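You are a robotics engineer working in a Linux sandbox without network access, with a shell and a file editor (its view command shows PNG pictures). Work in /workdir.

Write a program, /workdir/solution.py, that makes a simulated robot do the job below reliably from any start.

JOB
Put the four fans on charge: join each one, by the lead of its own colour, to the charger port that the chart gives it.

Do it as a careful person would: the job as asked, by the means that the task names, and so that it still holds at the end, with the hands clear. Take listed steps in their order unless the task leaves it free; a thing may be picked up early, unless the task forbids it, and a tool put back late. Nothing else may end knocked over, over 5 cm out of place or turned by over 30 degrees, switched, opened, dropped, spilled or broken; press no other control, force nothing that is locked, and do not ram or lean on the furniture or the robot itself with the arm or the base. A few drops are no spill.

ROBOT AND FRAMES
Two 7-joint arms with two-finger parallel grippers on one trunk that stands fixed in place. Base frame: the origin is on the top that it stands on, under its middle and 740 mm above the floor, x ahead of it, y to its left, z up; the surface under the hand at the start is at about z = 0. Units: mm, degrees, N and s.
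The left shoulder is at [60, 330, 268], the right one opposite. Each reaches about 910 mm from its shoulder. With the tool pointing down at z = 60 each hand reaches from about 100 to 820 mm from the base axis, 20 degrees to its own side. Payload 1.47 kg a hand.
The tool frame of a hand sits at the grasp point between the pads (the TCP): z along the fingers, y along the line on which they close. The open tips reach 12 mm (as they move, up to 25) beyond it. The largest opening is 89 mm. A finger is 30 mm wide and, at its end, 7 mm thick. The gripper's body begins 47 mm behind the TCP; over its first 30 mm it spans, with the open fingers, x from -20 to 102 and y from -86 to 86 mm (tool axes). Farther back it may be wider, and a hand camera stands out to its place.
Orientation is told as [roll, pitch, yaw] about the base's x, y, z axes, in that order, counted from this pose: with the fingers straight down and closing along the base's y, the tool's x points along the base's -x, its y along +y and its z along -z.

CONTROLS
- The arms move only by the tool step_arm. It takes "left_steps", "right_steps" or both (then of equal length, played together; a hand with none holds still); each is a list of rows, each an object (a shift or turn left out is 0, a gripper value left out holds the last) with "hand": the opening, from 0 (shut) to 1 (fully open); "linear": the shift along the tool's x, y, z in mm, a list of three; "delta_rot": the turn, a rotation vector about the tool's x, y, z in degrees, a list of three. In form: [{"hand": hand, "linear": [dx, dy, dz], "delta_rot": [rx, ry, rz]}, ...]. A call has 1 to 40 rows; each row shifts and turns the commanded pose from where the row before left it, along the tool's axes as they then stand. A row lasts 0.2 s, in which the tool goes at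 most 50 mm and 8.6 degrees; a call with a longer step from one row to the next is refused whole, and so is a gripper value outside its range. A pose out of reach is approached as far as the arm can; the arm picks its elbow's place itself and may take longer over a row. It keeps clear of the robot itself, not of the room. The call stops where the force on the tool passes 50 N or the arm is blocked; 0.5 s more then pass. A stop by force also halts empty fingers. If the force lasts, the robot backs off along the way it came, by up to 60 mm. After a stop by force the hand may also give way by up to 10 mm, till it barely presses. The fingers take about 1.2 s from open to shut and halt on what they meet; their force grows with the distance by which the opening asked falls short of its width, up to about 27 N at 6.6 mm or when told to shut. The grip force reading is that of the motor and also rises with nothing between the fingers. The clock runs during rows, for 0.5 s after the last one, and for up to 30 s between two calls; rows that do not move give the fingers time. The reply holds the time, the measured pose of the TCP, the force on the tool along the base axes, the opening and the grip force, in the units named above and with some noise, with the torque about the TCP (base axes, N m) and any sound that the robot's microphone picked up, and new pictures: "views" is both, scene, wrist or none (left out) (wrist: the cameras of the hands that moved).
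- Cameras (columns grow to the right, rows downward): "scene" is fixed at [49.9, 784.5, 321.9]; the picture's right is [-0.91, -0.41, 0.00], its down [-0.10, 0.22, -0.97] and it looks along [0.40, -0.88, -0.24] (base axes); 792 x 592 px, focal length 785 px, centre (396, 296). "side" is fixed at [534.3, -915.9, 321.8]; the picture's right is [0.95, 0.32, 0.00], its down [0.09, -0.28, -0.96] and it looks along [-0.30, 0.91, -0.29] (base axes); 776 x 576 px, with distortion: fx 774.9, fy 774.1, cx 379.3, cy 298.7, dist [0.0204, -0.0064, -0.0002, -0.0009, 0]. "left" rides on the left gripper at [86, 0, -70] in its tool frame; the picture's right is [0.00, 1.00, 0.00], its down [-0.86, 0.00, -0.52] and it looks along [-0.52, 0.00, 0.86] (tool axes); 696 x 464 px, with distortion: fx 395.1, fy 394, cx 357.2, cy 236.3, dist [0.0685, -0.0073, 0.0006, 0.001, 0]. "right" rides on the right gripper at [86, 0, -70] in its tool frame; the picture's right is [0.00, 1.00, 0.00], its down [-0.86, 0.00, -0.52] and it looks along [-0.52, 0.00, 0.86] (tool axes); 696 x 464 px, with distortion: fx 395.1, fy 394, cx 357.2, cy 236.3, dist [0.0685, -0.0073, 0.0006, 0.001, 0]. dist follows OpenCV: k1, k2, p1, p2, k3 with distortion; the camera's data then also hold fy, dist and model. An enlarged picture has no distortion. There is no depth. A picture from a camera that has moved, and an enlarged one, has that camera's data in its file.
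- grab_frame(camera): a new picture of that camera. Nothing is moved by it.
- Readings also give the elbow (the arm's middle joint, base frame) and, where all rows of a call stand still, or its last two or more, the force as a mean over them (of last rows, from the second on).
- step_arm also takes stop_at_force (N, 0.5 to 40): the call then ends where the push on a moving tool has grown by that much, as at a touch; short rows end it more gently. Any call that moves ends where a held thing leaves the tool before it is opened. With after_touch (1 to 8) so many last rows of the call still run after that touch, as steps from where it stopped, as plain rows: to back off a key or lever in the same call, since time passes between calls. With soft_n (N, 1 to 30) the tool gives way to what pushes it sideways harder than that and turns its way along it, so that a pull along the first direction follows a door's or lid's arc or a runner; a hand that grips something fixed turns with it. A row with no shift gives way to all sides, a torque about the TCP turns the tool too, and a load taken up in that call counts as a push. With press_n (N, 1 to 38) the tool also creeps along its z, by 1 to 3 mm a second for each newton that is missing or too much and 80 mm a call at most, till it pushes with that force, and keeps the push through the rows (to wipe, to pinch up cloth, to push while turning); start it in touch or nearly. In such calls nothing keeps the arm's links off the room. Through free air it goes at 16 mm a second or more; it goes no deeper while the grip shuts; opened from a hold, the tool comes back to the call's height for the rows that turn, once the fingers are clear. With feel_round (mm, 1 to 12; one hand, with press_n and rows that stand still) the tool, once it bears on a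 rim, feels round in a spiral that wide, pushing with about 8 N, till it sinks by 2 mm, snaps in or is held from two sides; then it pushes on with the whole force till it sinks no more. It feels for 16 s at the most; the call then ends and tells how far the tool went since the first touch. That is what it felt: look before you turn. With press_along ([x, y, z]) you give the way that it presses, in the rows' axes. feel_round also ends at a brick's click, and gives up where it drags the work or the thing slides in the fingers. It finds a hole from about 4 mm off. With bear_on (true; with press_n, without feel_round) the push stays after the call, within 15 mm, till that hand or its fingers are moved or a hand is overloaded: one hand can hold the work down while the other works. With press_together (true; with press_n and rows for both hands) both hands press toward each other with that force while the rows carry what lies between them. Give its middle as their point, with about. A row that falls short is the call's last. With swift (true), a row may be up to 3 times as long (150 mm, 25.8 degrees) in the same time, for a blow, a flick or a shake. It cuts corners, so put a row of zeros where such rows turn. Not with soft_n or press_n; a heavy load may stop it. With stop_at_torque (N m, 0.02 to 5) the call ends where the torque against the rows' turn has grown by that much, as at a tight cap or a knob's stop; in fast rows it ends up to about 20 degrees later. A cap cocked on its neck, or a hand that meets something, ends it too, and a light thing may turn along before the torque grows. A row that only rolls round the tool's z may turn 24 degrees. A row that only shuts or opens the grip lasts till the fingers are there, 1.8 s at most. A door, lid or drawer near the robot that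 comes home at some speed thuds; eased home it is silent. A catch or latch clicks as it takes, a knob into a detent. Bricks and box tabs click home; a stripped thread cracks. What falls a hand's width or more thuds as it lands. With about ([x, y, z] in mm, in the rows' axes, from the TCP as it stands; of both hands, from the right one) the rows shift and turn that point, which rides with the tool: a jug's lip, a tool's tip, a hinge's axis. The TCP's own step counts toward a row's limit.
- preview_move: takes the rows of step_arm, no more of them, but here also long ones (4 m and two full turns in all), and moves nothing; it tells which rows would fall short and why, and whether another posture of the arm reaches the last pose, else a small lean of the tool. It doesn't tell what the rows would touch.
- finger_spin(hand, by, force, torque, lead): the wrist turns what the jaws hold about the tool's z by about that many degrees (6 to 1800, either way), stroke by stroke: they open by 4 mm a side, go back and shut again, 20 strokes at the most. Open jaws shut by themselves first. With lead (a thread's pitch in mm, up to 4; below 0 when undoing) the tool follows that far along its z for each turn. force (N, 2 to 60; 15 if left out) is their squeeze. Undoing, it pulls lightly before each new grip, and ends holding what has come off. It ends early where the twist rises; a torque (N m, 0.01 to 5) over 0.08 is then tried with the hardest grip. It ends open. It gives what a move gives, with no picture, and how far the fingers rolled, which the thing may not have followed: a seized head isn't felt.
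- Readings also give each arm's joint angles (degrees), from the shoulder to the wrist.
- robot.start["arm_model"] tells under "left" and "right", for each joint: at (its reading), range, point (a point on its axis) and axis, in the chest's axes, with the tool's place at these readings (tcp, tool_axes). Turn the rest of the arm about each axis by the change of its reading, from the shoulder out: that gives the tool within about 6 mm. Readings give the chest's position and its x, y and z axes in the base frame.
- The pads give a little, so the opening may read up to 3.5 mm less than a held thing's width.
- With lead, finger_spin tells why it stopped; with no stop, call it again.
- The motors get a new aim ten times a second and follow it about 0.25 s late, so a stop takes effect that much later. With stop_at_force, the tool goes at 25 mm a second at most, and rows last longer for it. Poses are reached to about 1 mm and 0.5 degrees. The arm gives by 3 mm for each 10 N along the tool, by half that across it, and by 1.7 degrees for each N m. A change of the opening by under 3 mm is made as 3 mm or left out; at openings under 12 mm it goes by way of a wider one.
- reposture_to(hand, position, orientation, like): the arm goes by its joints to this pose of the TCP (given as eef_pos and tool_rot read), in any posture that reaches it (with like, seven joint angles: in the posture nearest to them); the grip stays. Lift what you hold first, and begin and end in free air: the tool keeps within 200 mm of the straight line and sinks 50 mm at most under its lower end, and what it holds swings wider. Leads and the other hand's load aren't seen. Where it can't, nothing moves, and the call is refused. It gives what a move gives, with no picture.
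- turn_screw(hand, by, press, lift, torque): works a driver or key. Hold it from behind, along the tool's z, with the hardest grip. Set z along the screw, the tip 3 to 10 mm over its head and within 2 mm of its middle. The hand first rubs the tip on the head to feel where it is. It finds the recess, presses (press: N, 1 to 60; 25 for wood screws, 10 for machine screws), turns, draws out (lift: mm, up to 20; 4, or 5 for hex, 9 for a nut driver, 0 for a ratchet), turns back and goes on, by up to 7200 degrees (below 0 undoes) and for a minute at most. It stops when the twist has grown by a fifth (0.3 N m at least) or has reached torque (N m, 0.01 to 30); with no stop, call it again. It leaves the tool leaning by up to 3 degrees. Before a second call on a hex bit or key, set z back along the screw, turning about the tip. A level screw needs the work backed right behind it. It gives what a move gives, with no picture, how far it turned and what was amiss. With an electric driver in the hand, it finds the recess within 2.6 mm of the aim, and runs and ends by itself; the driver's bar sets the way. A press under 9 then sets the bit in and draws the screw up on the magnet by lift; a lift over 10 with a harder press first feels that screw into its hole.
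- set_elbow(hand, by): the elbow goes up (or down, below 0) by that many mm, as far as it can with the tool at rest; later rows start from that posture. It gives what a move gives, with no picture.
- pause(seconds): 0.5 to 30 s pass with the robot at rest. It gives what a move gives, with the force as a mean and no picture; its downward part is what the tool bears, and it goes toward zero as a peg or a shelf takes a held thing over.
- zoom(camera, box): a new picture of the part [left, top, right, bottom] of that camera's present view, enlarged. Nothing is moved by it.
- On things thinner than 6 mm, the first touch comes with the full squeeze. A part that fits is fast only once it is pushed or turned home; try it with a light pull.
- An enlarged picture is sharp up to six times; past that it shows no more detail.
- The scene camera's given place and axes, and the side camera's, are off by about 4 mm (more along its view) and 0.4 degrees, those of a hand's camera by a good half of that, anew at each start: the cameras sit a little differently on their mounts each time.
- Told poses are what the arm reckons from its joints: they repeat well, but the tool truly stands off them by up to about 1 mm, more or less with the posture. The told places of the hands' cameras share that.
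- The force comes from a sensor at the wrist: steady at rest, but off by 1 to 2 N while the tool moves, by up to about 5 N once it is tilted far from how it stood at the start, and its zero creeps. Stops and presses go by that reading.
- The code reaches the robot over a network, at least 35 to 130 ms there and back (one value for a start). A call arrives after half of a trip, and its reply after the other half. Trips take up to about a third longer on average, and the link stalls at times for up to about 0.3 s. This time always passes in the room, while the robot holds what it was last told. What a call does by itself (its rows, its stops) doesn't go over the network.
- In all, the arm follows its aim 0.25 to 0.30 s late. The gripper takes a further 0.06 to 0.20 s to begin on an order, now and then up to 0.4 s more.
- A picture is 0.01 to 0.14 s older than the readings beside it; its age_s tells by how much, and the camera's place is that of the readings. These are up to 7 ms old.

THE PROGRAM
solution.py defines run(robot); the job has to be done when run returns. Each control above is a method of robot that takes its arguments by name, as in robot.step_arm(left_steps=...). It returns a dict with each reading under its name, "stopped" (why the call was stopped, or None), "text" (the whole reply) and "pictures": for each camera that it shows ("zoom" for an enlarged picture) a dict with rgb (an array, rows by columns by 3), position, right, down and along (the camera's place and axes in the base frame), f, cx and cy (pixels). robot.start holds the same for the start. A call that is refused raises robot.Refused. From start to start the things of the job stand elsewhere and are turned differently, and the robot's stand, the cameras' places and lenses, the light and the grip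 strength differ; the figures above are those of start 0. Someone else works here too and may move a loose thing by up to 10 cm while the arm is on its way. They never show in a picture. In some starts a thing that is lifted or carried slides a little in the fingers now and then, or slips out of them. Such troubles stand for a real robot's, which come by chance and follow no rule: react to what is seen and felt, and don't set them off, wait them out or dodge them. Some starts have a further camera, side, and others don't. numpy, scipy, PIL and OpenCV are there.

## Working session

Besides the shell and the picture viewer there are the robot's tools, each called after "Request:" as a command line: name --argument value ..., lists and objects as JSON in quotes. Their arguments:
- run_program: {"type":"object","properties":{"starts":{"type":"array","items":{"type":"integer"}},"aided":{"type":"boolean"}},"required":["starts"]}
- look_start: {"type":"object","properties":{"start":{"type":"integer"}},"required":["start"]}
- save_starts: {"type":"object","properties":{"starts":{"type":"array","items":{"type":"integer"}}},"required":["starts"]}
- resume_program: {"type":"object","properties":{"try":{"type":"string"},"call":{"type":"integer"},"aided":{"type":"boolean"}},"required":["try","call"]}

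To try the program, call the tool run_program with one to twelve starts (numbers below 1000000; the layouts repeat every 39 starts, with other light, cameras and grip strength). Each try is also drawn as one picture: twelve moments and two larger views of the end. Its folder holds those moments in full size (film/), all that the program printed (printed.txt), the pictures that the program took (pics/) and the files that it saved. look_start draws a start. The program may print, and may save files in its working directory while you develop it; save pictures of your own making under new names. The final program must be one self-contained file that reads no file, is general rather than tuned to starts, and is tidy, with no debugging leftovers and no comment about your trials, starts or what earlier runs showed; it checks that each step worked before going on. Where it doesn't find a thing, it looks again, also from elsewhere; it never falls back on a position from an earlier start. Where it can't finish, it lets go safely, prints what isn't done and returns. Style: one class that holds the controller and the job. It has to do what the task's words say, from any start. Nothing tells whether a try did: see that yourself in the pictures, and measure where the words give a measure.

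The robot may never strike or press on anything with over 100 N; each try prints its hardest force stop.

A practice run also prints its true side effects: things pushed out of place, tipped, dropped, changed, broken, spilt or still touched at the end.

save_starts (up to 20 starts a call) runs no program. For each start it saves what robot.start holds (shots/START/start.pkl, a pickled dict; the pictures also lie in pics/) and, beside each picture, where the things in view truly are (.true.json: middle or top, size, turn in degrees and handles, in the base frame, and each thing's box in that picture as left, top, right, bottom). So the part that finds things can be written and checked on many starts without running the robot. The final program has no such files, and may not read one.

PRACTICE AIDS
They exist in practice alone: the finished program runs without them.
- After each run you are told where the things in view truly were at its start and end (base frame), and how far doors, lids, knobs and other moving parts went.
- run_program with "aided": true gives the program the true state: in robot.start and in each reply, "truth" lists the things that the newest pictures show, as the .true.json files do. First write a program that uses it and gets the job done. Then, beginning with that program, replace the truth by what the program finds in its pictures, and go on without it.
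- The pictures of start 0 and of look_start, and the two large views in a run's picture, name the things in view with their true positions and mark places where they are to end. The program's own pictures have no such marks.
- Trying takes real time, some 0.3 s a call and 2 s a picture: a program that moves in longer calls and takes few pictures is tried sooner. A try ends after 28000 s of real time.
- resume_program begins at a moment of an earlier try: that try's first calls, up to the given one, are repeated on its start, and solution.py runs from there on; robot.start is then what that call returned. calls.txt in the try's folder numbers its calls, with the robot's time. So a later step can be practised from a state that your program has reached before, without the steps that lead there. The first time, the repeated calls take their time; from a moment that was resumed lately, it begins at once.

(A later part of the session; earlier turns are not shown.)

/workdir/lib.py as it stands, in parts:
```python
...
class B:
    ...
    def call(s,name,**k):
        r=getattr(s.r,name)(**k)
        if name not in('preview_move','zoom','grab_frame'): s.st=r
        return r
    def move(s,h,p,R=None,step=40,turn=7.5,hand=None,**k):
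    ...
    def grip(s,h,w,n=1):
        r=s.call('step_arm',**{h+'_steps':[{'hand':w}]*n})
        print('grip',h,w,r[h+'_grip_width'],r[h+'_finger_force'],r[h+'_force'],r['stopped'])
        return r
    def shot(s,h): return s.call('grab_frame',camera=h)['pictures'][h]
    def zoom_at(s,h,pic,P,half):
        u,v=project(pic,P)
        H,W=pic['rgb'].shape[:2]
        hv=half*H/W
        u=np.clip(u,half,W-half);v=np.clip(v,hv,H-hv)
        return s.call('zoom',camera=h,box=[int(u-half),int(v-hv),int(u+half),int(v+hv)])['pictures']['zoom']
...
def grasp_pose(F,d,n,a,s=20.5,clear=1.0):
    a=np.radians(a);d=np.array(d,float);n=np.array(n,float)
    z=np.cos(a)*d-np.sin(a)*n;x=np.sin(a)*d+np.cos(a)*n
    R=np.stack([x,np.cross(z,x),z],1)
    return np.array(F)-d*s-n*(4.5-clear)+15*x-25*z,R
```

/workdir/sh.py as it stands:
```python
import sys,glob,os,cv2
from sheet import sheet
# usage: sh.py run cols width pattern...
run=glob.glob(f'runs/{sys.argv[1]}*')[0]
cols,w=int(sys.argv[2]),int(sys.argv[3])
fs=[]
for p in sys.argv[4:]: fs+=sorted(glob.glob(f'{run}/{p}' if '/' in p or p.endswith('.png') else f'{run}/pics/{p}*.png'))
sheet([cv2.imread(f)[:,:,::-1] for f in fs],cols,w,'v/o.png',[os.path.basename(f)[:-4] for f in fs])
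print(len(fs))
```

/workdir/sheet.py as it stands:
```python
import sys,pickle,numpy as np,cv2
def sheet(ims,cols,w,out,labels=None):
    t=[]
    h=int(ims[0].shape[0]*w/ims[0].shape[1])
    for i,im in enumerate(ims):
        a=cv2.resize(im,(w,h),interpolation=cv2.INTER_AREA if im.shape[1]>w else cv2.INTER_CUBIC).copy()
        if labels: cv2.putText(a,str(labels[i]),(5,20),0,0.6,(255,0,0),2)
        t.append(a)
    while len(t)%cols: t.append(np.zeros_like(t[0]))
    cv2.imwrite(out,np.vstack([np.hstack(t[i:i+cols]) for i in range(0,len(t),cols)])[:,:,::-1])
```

```bash
cd /workdir; python3 - <<'E'
import re,glob
for l in open(sorted(glob.glob('runs/*/printed.txt'))[-1]):
    l=l.strip()
    if l.startswith('move'): l=re.sub(r' +',' ',l.rsplit('[',1)[0])[10:100]
    print(l[:230])
E
```

```text
[250 600 280] err [ 1.1 -1. 0.6] 0.1 None [0.0, 0.0, -0.2] 
{'name': 'large yellow plug', 'centre': [217.0, -244.0, 5.0], 'size': [17.0, 9.0, 47.0], 'yaw': -64.0, 'tilt': 90, 'foot_top_z': [0.0, 9.0]}
grip right 0.33 28.8 0.0 [0.0, 0.1, -0.1] None
7.9 [230.7, -237.4, 157.8] [0.2, 52.1, 26.5] [-0.2, 0.2, -0.3] 28.8 [116.8, -23.3, -86.8, 136.4, -11.2, 98.1, -160.7] None []
 [ 231.3 -237. 34.2] err [0.4 0.8 0.5] 0.43 None [-0.2, 0.3, 0.0] 
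 [ 231.3 -237. 20.2] err [0.5 0. 7.1] 0.39 stopped in row 6 (right hand): the force on the
11.3 [231.8, -237.0, 27.3] [0.2, 51.9, 25.8] [0.0, 0.3, 0.2] 29.1 [142.4, -40.6, -118.4, 137.9, -27.0, 81.5, -151.1] stopped in row 6 (right hand): the force on the tool changed by as much as was a ["stopped in row 6 (right hand):
 [ 231.8 -237. 28.3] err [ 0. -0.1 0.1] 0.29 None [-0.4, 0.4, -0.1] 
grip right 0 17.1 27.3 [-0.3, 0.4, -0.2] None
 [ 231.3 -237. 138.2] err [-0.2 -0.1 0.2] 0.32 None [-0.3, 0.2, -0.1] 
16.9 [247.8, -211.0, 137.6] [-38.9, 30.8, -36.4] [-0.3, 0.3, -0.2] 16.8 [123.3, -31.8, -92.4, 134.6, -14.5, 93.1, -104.4] None []
18.8 [263.4, -185.9, 136.5] [-44.4, -1.1, -76.4] [-0.5, 0.0, -0.2] 16.8 [124.2, -30.9, -93.1, 133.0, -11.7, 88.6, -55.6] None []
20.6 [279.8, -160.1, 135.9] [-30.8, -28.3, -120.7] [-0.3, 0.3, -0.5] 17.1 [125.4, -30.1, -94.0, 131.6, -9.0, 83.7, -6.4] None []
22.5 [295.7, -135.0, 135.4] [-0.5, -37.9, -179.8] [-0.4, 0.2, -0.3] 17.1 [126.1, -29.7, -94.5, 131.0, -6.4, 78.3, 42.4] None []
(460, 696, 3) 2052.7
 [ 295.7 -135. 73.4] err [-0.1 -0.3 -0.2] 0.26 None [-0.4, 0.3, 0.1] 
 [ 295.7 -135. 70.4] err [-0. -0.1 -0. ] 0.31 None [-0.3, 0.4, -0.1] 
 [ 295.7 -135. 69.7] err [-0. -0.1 0.8] 0.32 None [-0.4, 0.3, 0.0] 
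 [ 295.7 -135. 68.9] err [ 0.2 -0.5 0.8] 0.42 None [-0.2, -1.1, 3.9] 
 [ 295.7 -135. 68.2] err [0.8 0.3 1.6] 0.67 None [-0.7, -3.1, 10.7] 
 [ 295.7 -135. 67.4] err [0.6 0.1 2.5] 0.35 None [-0.2, -4.3, 17.3] 
 [ 295.7 -135. 66.7] err [0.8 0.4 3. ] 0.52 None [-1.2, -5.5, 26.3] 
30.7 [296.5, -134.6, 69.7] [-0.1, -38.5, -179.8] [-1.2, -5.5, 26.3] 16.8 [138.3, -35.6, -109.1, 132.5, -12.8, 70.0, 43.7] None []
 [ 296.5 -134.6 69.7] err [-0.1 -0.3 0. ] 0.32 None [-1.0, -3.7, 28.3] 
grip right 0.27 24.0 0.1 [-0.3, 0.2, 0.0] None
 [ 314.2 -135. 94.1] err [-2.6 0.2 -8.2] 1.23 None [-0.2, 0.0, -0.2] 
 [ 320.3 -135. 212. ] err [0.1 1.1 0.6] 0.32 None [-0.2, 0.7, -0.4] 
{'name': 'small yellow plug', 'centre': [239.0, -287.0, 5.0], 'size': [13.0, 9.0, 44.0], 'yaw': -65.0, 'tilt': 90, 'foot_top_z': [0.0, 9.0]}
grip right 0.33 28.8 0.1 [-0.2, 0.4, -0.3] None
41.7 [252.2, -280.7, 158.0] [0.0, 52.1, 24.9] [-0.4, 0.1, -0.1] 28.8 [112.5, -40.2, -87.1, 134.3, -23.3, 105.4, -152.3] None []
 [ 252.3 -280.8 34.2] err [-0.1 0.6 0.2] 0.33 None [-0.3, 0.4, -0.2] 
 [ 252.3 -280.8 20.2] err [ 0.1 -0.2 7.2] 0.55 stopped in row 6 (right hand): the force on
45.0 [252.4, -281.0, 27.4] [-0.1, 51.6, 25.3] [-0.4, 0.0, 0.5] 28.8 [129.7, -49.2, -112.7, 136.4, -37.6, 89.5, -148.6] stopped in row 6 (right hand): the force on the tool changed by as much as was a ["stopped in row 6 (right hand
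 [ 252.4 -281. 28.4] err [ 0. -0.1 -0.3] 0.17 None [-0.7, 0.6, -0.3] 
grip right 0 13.2 26.6 [-0.7, 0.5, -0.2] None
 [ 252.3 -280.8 138.2] err [-0. -0.3 0.3] 0.21 None [-0.3, 0.3, -0.3] 
50.4 [303.7, -236.7, 140.5] [-33.8, 23.6, -43.4] [-0.4, 0.4, -0.3] 13.2 [116.1, -18.9, -94.1, 131.8, -10.5, 87.8, -110.9] None []
52.0 [354.3, -192.2, 142.7] [-31.9, -6.2, -86.7] [-0.3, 0.2, -0.2] 13.2 [77.6, 10.0, -57.7, 124.8, 11.1, 82.8, -78.3] None []
53.9 [405.4, -147.6, 145.1] [-19.5, -25.9, -130.6] [-0.4, 0.4, -0.4] 13.2 [62.9, 21.3, -43.8, 110.0, 18.0, 87.6, -34.1] None []
55.5 [456.2, -103.2, 146.7] [0.0, -37.9, -179.9] [-0.5, 0.2, -0.6] 13.2 [47.4, 35.5, -33.0, 88.2, 26.8, 100.1, 8.5] None []
(460, 696, 3) 2052.7
 [ 455.7 -103. 85.6] err [-0.3 0.6 1.2] 0.3 None [-0.3, 0.3, -0.2] 
 [ 455.7 -103. 82.6] err [-0.2 0.3 0.2] 0.29 None [-0.1, 0.2, -0.2] 
 [ 455.7 -103. 81.9] err [ 0.4 -1.1 -0.7] 0.29 None [-0.5, 0.3, -0.1] 
 [ 455.7 -103. 81.1] err [-0.1 0.5 0.1] 0.25 None [-0.2, 0.6, -0.3] 
 [ 455.7 -103. 80.4] err [-0.1 0.5 -0.4] 0.25 None [0.6, 0.5, 0.5] 
 [ 455.7 -103. 79.6] err [ 0.1 -0.5 0.6] 0.32 None [-0.2, 0.4, -0.2] 
 [ 455.7 -103. 78.9] err [ 0.4 -0.3 0.7] 0.32 None [-0.5, 0.4, 1.4] 
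 [ 455.7 -103. 78.1] err [-0. 0.5 0.6] 0.27 None [-0.2, -0.3, 3.4] 
 [ 455.7 -103. 77.4] err [-0.1 0.4 1.1] 0.22 None [0.3, 0.6, 4.1] 
 [ 455.7 -103. 76.6] err [0.5 0.3 1.1] 0.35 None [0.2, 0.8, 6.2] 
 [ 455.7 -103. 75.9] err [0.6 0. 0.4] 0.14 None [-1.8, 0.2, 10.1] 
 [ 455.7 -103. 75.1] err [ 0.4 -0.1 1.2] 0.19 None [-0.5, 0.9, 10.9] 
 [ 455.7 -103. 74.4] err [ 0.5 -0.1 1. ] 0.42 None [-0.8, 0.4, 13.6] 
 [ 455.7 -103. 73.6] err [ 0.1 -0.4 -1.2] 0.22 None [0.1, -0.7, 10.6] 
70.1 [455.8, -103.4, 72.4] [0.0, -37.8, -179.9] [0.1, -0.7, 10.6] 13.2 [46.1, 41.1, -30.2, 91.7, 28.8, 91.4, 6.0] None ['heard: snap']
 [ 455.8 -103.4 72.4] err [0. 0.1 0. ] 0.14 None [-0.1, -0.6, 11.6] 
grip right 0.27 24.0 0.0 [-0.4, 0.3, 0.0] None
 [ 474.2 -103. 106.3] err [-2.5 -0.5 -5.5] 0.21 None [-0.4, 0.3, -0.2] 
 [ 480.3 -103. 224.2] err [ 0.9 -0.1 1.6] 0.37 None [-0.7, 0.7, 0.4] 
{'name': 'large blue plug', 'centre': [342.0, -408.0, 5.0], 'size': [17.0, 9.0, 47.0], 'yaw': -71.0, 'tilt': 90, 'foot_top_z': [0.0, 9.0]}
grip right 0.33 29.1 0.0 [-0.4, 0.3, -0.4] None
80.1 [357.3, -403.1, 157.4] [0.0, 52.0, 19.0] [-0.2, -0.2, -0.4] 29.1 [113.7, -83.8, -81.5, 108.6, -50.2, 141.2, -139.3] None []
 [ 357.1 -402.8 34.2] err [-0.8 0.2 0.3] 0.14 None [-0.3, 0.2, 0.0] 
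 [ 357.1 -402.8 20.2] err [0.9 0.6 6.9] 0.14 stopped in row 7 (right hand): the force on t
83.4 [358.0, -402.2, 27.1] [0.0, 51.9, 18.9] [-1.0, 0.3, 0.7] 29.1 [112.9, -93.5, -93.7, 111.3, -66.8, 133.4, -143.6] stopped in row 7 (right hand): the force on the tool changed by as much as was a ["stopped in row 7 (right hand)
 [ 358. -402.2 28.1] err [-1.2 -0.6 0. ] 0.14 None [-0.4, 0.0, -0.3] 
grip right 0 16.8 27.2 [-0.1, 0.0, 0.0] None
 [ 357.1 -402.8 138.2] err [0.3 0.9 0.3] 0.14 None [-0.2, 0.3, -0.4] 
88.7 [330.2, -318.3, 138.1] [-19.4, 19.4, -2.1] [-0.2, 0.2, -0.2] 16.8 [105.4, -76.0, -72.4, 138.1, -57.1, 116.1, -112.8] None []
90.1 [303.2, -234.6, 136.5] [-17.6, -10.7, -5.6] [0.2, 0.2, -0.2] 16.8 [104.7, -65.9, -58.9, 157.4, -62.9, 96.6, -87.2] None []
91.4 [275.4, -150.9, 136.5] [-8.4, -30.6, -4.4] [0.0, 0.4, 0.1] 16.8 [112.3, -52.7, -48.4, 165.0, -68.9, 81.7, -65.1] None []
92.7 [248.6, -67.1, 135.8] [-0.1, -37.8, -0.1] [0.1, 0.1, -0.3] 16.8 [109.3, -31.2, -35.2, 162.5, -69.0, 60.1, -56.6] None []
(460, 696, 3) 2050.9
 [248.3 -67. 73.4] err [ 0.1 -0.3 -0.8] 0.36 None [0.4, 0.0, -0.1] 
 [248.3 -67. 70.4] err [-0.4 0.5 0.2] 0.5 None [0.3, 0.2, -0.1] 
 [248.3 -67. 69.7] err [ 0.2 -0.9 0.7] 0.5 None [0.5, -0.4, 0.0] 
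 [248.3 -67. 68.9] err [0.2 0.9 0.3] 0.2 None [0.6, -0.8, 3.2] 
 [248.3 -67. 68.2] err [0.1 0.3 0.5] 0.22 None [1.1, -0.2, 4.5] 
 [248.3 -67. 67.4] err [ 0.2 -0.1 1.2] 0.36 None [1.9, -0.3, 5.4] 
 [248.3 -67. 66.7] err [0. 0.2 1.7] 0.42 None [1.0, -3.3, 12.6] 
 [248.3 -67. 65.9] err [ 0.2 -0.3 -0.1] 0.4 None [1.1, -1.4, 9.7] 
 [248.3 -67. 65.2] err [ 0.2 -0.3 0.2] 0.27 None [1.2, -2.7, 11.7] 
 [248.3 -67. 64.4] err [-0.1 -0.7 0.2] 0.2 None [1.7, -5.7, 15.3] 
 [248.3 -67. 63.7] err [-0.1 -0.6 0.4] 0.19 None [4.5, -2.8, 8.4] 
 [248.3 -67. 62.9] err [-0.1 0.1 -2.2] 0.49 None [1.4, -5.3, 8.9] 
105.5 [248.2, -66.9, 60.7] [-0.5, -37.8, 0.1] [1.4, -5.3, 8.9] 16.8 [109.1, -10.5, -39.8, 162.3, -79.2, 42.7, -41.6] None ['heard: snap']
 [248.2 -66.9 60.7] err [-0.1 -0.3 -0.2] 0.18 None [1.1, -6.1, 9.8] 
grip right 0.27 24.0 0.0 [0.4, -0.1, 0.3] None
 [229.8 -67. 94.1] err [-0. 0.1 -2.1] 0.97 None [0.3, -0.1, 0.0] 
 [223.7 -67. 212. ] err [0. 0.7 0.1] 0.41 None [0.9, 0.2, -0.2] 
{'name': 'small blue plug', 'centre': [348.0, -430.0, 5.0], 'size': [13.0, 9.0, 44.0], 'yaw': 9.0, 'tilt': 90, 'foot_top_z': [0.0, 9.0]}
grip right 0.33 28.8 0.0 [0.5, 0.1, 0.0] None
116.7 [345.6, -416.0, 158.3] [-0.1, 52.0, 99.1] [-0.1, 0.3, 0.0] 28.8 [48.4, -26.5, -29.4, 160.8, -64.8, 78.3, 140.3] None []
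 [ 345.7 -415.5 34.2] err [-0.7 -0.6 -0.3] 0.14 None [0.0, -0.1, -0.1] 
 [ 345.7 -415.5 20.2] err [0.5 1.2 7.2] 0.14 stopped in row 6 (right hand): the force on t
119.8 [346.2, -414.3, 27.4] [-0.1, 52.0, 98.8] [0.0, 0.3, 0.4] 28.8 [47.5, 9.4, -33.0, 158.7, -71.9, 49.8, 161.8] stopped in row 6 (right hand): the force on the tool changed by as much as was a ["stopped in row 6 (right hand): th
 [ 346.2 -414.3 28.4] err [-0.3 -0.1 -0.1] 0.14 None [-0.1, 0.0, -0.1] 
grip right 0 13.2 26.9 [0.0, 0.0, -0.1] None
 [ 345.7 -415.5 138.2] err [ 0.5 0.5 -0.4] 0.22 None [-0.3, 0.3, -0.5] 
126.2 [375.4, -363.7, 141.2] [36.0, 35.3, 124.5] [-0.4, 0.3, -0.4] 13.2 [50.6, 0.7, -30.8, 138.5, -37.6, 78.0, 107.7] None []
127.8 [402.4, -311.6, 143.2] [44.3, 5.9, 132.4] [-0.1, -0.1, -0.6] 13.2 [45.1, 14.8, -28.9, 119.6, -16.0, 86.2, 71.3] None []
130.2 [428.4, -260.7, 145.2] [34.0, -23.3, 144.9] [-0.3, 0.1, -0.3] 13.2 [41.2, 23.2, -29.9, 106.1, 1.6, 93.0, 36.7] None []
131.7 [455.9, -208.6, 148.0] [-0.3, -38.0, -179.8] [-0.4, 0.3, -0.3] 13.2 [39.8, 29.0, -33.2, 97.6, 18.5, 96.9, 0.3] None []
(460, 696, 3) 2052.7
 [ 455.7 -209. 85.6] err [-0.4 -0.2 -0.1] 0.32 None [-0.1, 0.0, -0.1] 
 [ 455.7 -209. 82.6] err [ 0.3 0. -0.7] 0.13 None [-0.6, 0.0, -0.2] 
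 [ 455.7 -209. 81.9] err [ 0.3 -0.1 0.1] 0.13 None [-0.5, 0.3, -0.3] 
 [ 455.7 -209. 81.1] err [-0.6 -0.7 0.7] 0.13 None [-0.3, 0.6, -0.3] 
 [ 455.7 -209. 80.4] err [ 0.3 -0.1 0.1] 0.27 None [-2.1, -0.3, 2.3] 
 [ 455.7 -209. 79.6] err [ 0.2 -0.1 0.8] 0.26 None [-1.7, -0.3, 3.0] 
 [ 455.7 -209. 78.9] err [0.3 0.2 0.6] 0.26 None [-0.1, -0.8, 4.4] 
 [ 455.7 -209. 78.1] err [0.4 0.1 1.1] 0.37 None [-0.4, -0.7, 6.1] 
 [ 455.7 -209. 77.4] err [0.6 0.6 1.4] 0.28 None [-1.5, 0.6, 9.4] 
 [ 455.7 -209. 76.6] err [0.2 0.2 0.6] 0.34 None [-1.4, 0.3, 11.8] 
 [ 455.7 -209. 75.9] err [0.3 0.2 1.1] 0.25 None [-1.5, 0.6, 13.8] 
 [ 455.7 -209. 75.1] err [ 0.3 0. -1.1] 0.5 None [0.6, 1.4, 9.3] 
144.2 [456.0, -209.0, 74.0] [0.0, -37.6, 179.7] [0.6, 1.4, 9.3] 13.2 [38.2, 35.0, -30.5, 101.3, 21.1, 87.4, -1.6] None ['heard: snap']
 [ 456. -209. 74.] err [ 0.4 0.2 -0.4] 0.39 None [-0.6, 1.1, 11.1] 
grip right 0.27 24.0 0.1 [-0.5, 0.0, -0.5] None
 [ 474.2 -209. 106.3] err [-3.3 -1. -4.3] 0.5 None [-0.5, 0.4, -0.1] 
 [ 480.3 -209. 224.2] err [ 0.4 -0.3 -0.5] 0.42 None [-0.3, 0.0, -0.2] 
```

```bash
cd /workdir; ls runs/006_start0/pics/*.png | xargs -n1 basename | sed 's/.png//' | tr '\n' ' '; python3 sh.py 006 4 500 '0[1-9]?_side' '1??_side'
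```

```text
000_left 000_right 000_scene 000_side 002_scene 005_right 010_right 014_side 018_side 019_right 020_zoom 021_right 029_side 034_right 034_scene 035_scene 039_right 044_right 047_side 051_side 052_right 053_zoom 054_right 070_side 075_right 075_scene 076_scene 080_right 085_right 088_side 092_side 093_right 094_zoom 095_right 109_side 114_right 114_scene 115_scene 119_right 123_right 127_side 131_side 132_right 133_zoom 134_right 147_side 152_right 152_scene 153_side 13
```

View /workdir/v/o.png

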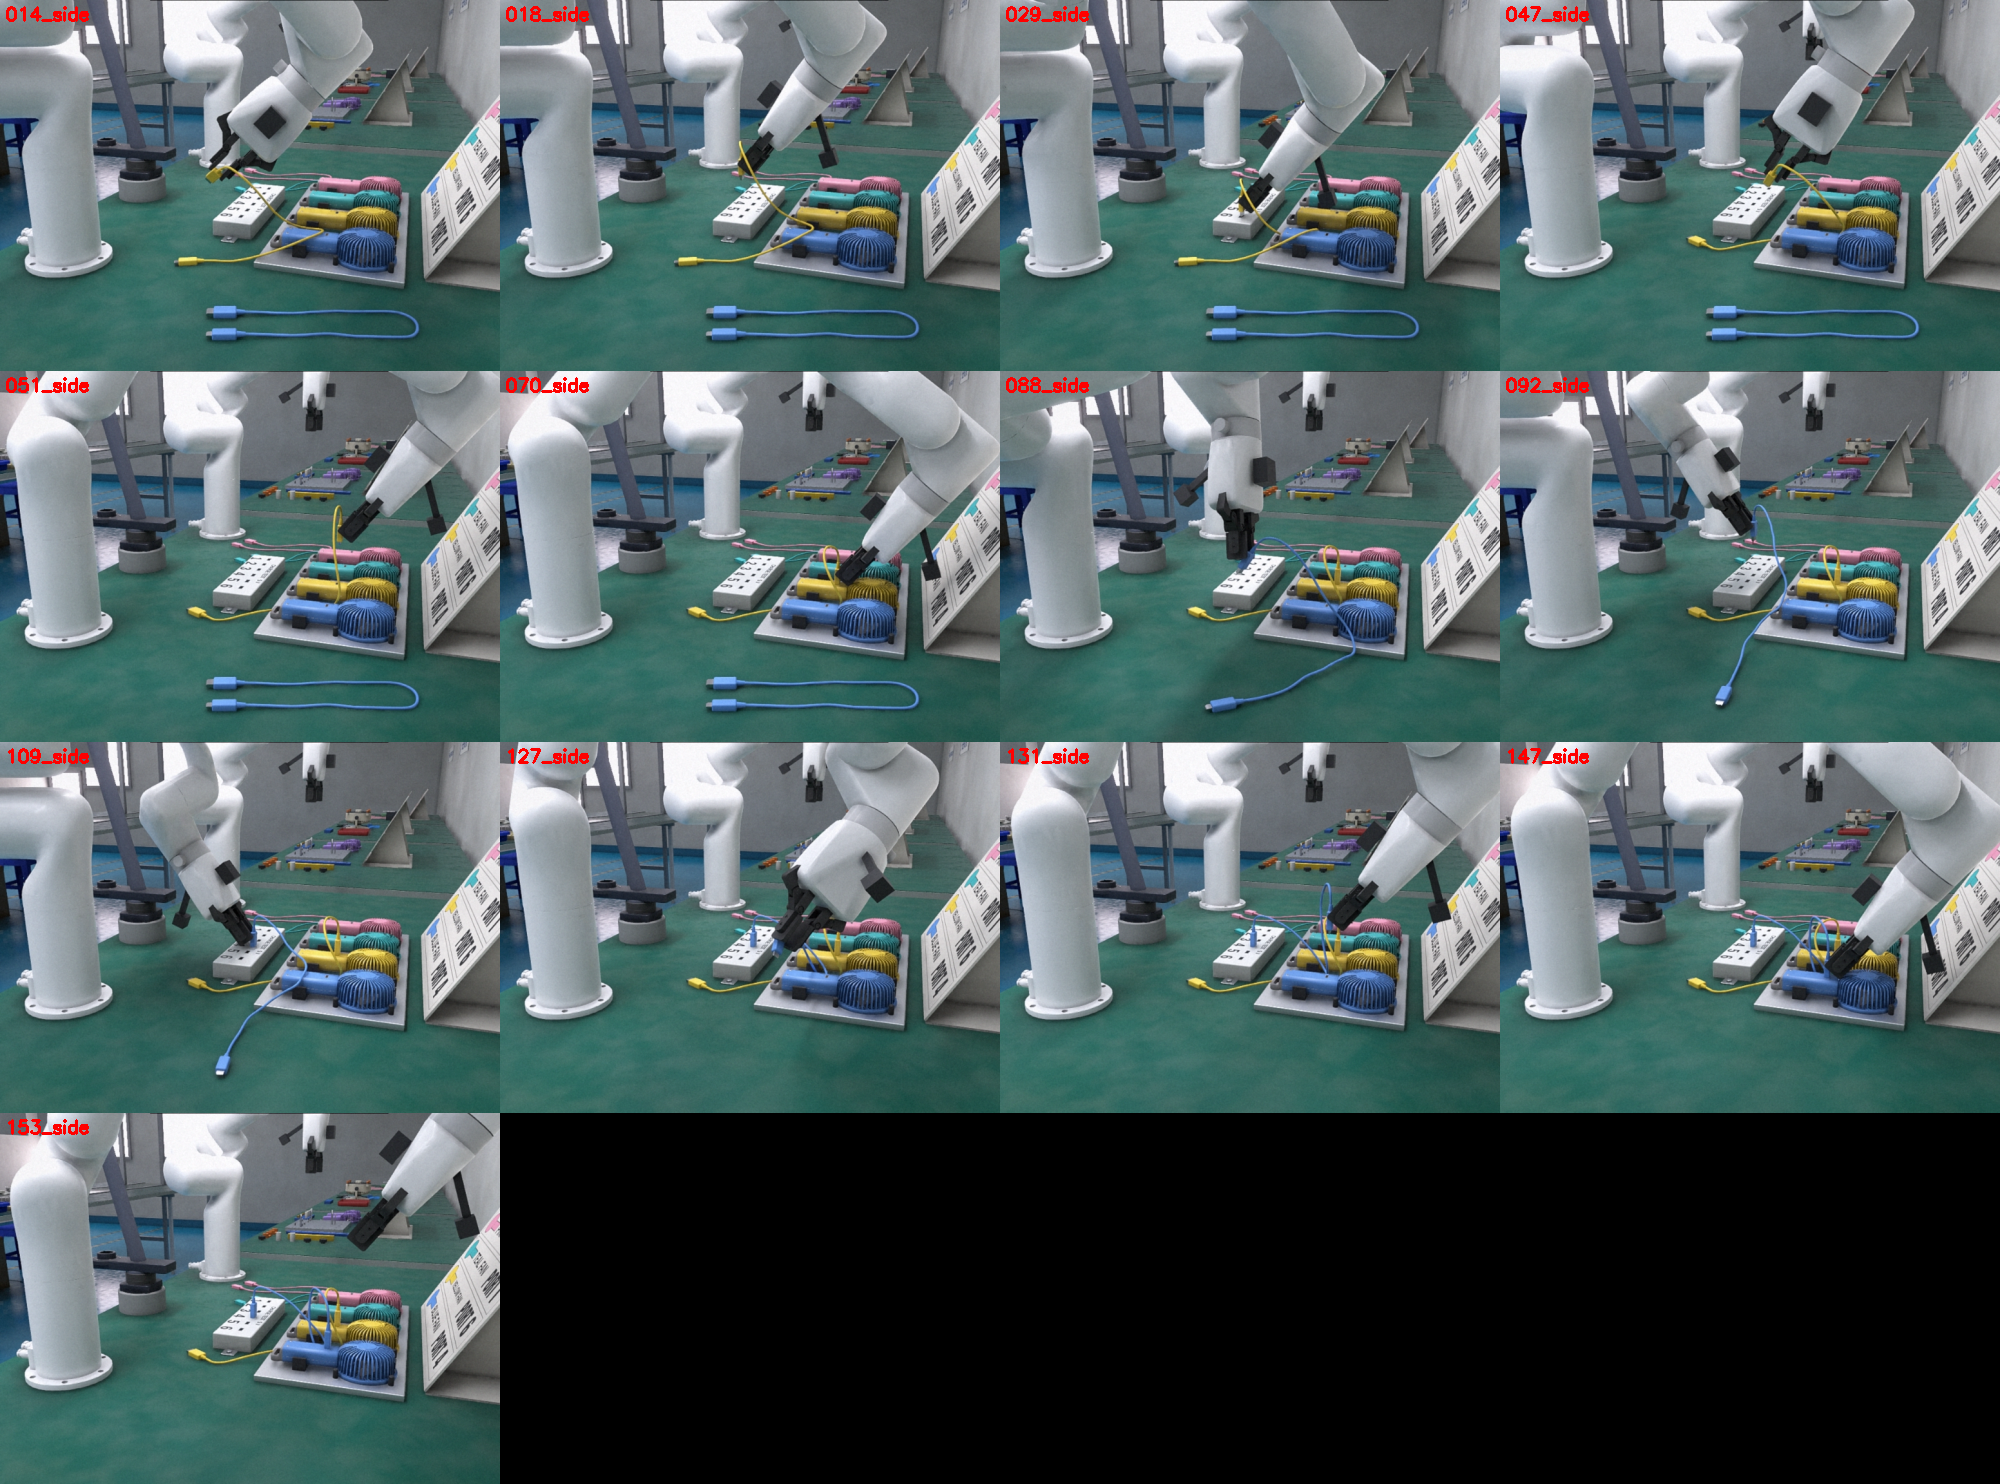

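```bash
cd /workdir; sed -n 10,22p runs/006_start0/calls.txt; cat lib.py kin.py > solution.py; cat >> solution.py <<'E'
import time
def show(r,h): print('  ',r['time'],r[h+'_eef_pos'],r[h+'_force'],str(r['stopped'])[:200],[l for l in r['text'].split('\n') if not l.startswith(('left','right','chest','time','stopped'))])
def run(robot):
    b=B(robot);h='right';a=38;s=30*np.sin(np.radians(a))+1.5
    P=np.array([272,-140,30.])
    p2,R2=grasp_pose(P,[0,0,-1],[1,0,0],a,s)
    for dz in (75,45):
        b.move(h,p2+[0,0,dz],R2)
        pic=b.shot(h);b.zoom_at(h,pic,P,58);b.zoom_at(h,pic,P+[0,0,dz+10],120)
    b.move(h,p2+[0,0,12],R2)
    r=b.move(h,p2+[0,0,7],R2,step=1,stop_at_force=5);show(r,h)
    r=b.move(h,p2+[0,0,-6],R2,step=1,stop_at_force=22);show(r,h)
    b.zoom_at(h,b.shot(h),P+[0,0,10],120)
    r=b.call('step_arm',right_steps=[{}]*2);show(r,h)
    b.grip(h,0.27)
    b.move(h,p2-R2[:,2]*40+[0,0,100],R2,views='wrist')
E
```

```text
10 16.9 s reposture_to
11 18.8 s reposture_to
12 18.8 s grab_frame
13 20.6 s reposture_to
14 22.5 s reposture_to
15 22.5 s grab_frame
16 22.6 s grab_frame
17 22.7 s zoom
18 24.1 s step_arm
19 25.3 s step_arm
20 26.1 s step_arm
21 27.1 s step_arm
22 28.1 s step_arm
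```

Request:
resume_program --try "006_start0" --call 15

```text
start 0: the program ran to its end; ended at 35 s after 16 calls; force stops 0; side effects: none; picture: runs/007_start0/film.png
truly, at the start (base frame, mm): pink charging lead middle [272.0, 248.0, 2.0]; large pink plug middle [161.0, 266.0, 5.0], turned -117.0 degrees; small pink plug middle [140.0, 223.0, 5.0], turned -117.0 degrees; teal charging lead middle [300.0, 158.0, 2.0]; large teal plug middle [219.0, 134.0, 5.0], turned -124.0 degrees; small teal plug middle [193.0, 94.0, 5.0], turned -124.0 degrees; yellow charging lead middle [344.0, -215.0, 18.0]; large yellow plug middle [217.0, -244.0, 5.0], turned -64.0 degrees; small yellow plug middle [239.0, -287.0, 5.0], turned -64.0 degrees; blue charging lead middle [473.0, -387.0, 2.0]; large blue plug middle [342.0, -408.0, 5.0], turned -71.0 degrees; small blue plug middle [359.0, -453.0, 5.0], turned -71.0 degrees; blue hand fan middle [442.0, -209.0, 31.0], turned -90.0 degrees; yellow hand fan middle [442.0, -103.0, 31.0], turned -90.0 degrees; pink hand fan middle [442.0, 109.0, 31.0], turned -90.0 degrees; teal hand fan middle [442.0, 3.0, 31.0], turned -90.0 degrees
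truly, at the end (base frame, mm): pink charging lead middle [272.0, 248.0, 2.0]; large pink plug middle [161.0, 266.0, 5.0], turned -117.0 degrees; small pink plug middle [140.0, 223.0, 5.0], turned -117.0 degrees; teal charging lead middle [300.0, 158.0, 2.0]; large teal plug middle [219.0, 134.0, 5.0], turned -124.0 degrees; small teal plug middle [193.0, 94.0, 5.0], turned -124.0 degrees; yellow charging lead middle [340.0, -206.0, 36.0]; large yellow plug middle [272.0, -140.0, 45.0], turned 91.0 degrees; small yellow plug middle [239.0, -287.0, 5.0], turned -65.0 degrees; blue charging lead middle [473.0, -387.0, 2.0]; large blue plug middle [342.0, -408.0, 5.0], turned -71.0 degrees; small blue plug middle [359.0, -453.0, 5.0], turned -71.0 degrees; yellow hand fan middle [442.0, -103.0, 31.0], turned -90.0 degrees; blue hand fan middle [442.0, -209.0, 31.0], turned -90.0 degrees; teal hand fan middle [442.0, 3.0, 31.0], turned -90.0 degrees; pink hand fan middle [442.0, 109.0, 31.0], turned -90.0 degrees
move right [ 295.7 -140.   135.4] err [-0.2 -0.3 -0.4] 0.26 None [-0.3, 0.5, -0.1] [125.7, -29.3, -94.5, 131.1, -6.6, 79.0, 42.3]
move right [ 295.7 -140.   105.4] err [0.1 0.1 0.4] 0.27 None [-0.2, 0.3, -0.4] [131.2, -31.2, -101.1, 132.3, -9.1, 74.8, 42.4]
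move right [ 295.7 -140.    72.4] err [ 0.1 -0.3 -0.8] 0.31 None [-0.3, 0.0, -0.6] [136.2, -34.2, -107.7, 133.7, -12.6, 69.6, 43.1]
move right [ 295.7 -140.    67.4] err [0.4 0.5 1.2] 0.46 None [-0.2, 0.3, 2.5] [137.1, -35.1, -108.7, 133.2, -12.8, 69.8, 43.1]
   27.0 [296.1, -139.5, 68.6] [-0.2, 0.3, 2.5] None []
move right [ 295.7 -140.    54.4] err [0.4 0.3 5.9] 0.85 None [-2.7, -3.3, 23.2] [139.0, -36.5, -110.9, 132.7, -14.0, 69.4, 43.5]
   30.6 [296.1, -139.7, 60.3] [-2.7, -3.3, 23.2] None ['heard: snap']
   31.8 [296.1, -139.7, 60.3] [-2.5, -3.3, 23.1] None []
grip right 0.27 24.0 0.1 [-0.2, 0.2, -0.2] None
move right [ 320.3 -140.   192. ] err [-2.9  0.  -6.9] 1.33 None [-0.5, 0.0, 0.2] [121.4, -26.8, -89.0, 124.4, -4.2, 86.4, 41.3]
```

```bash
cd /workdir; python3 sh.py 007 3 600 '0[0-9][1-9]' 010 020
```

```text
10
```

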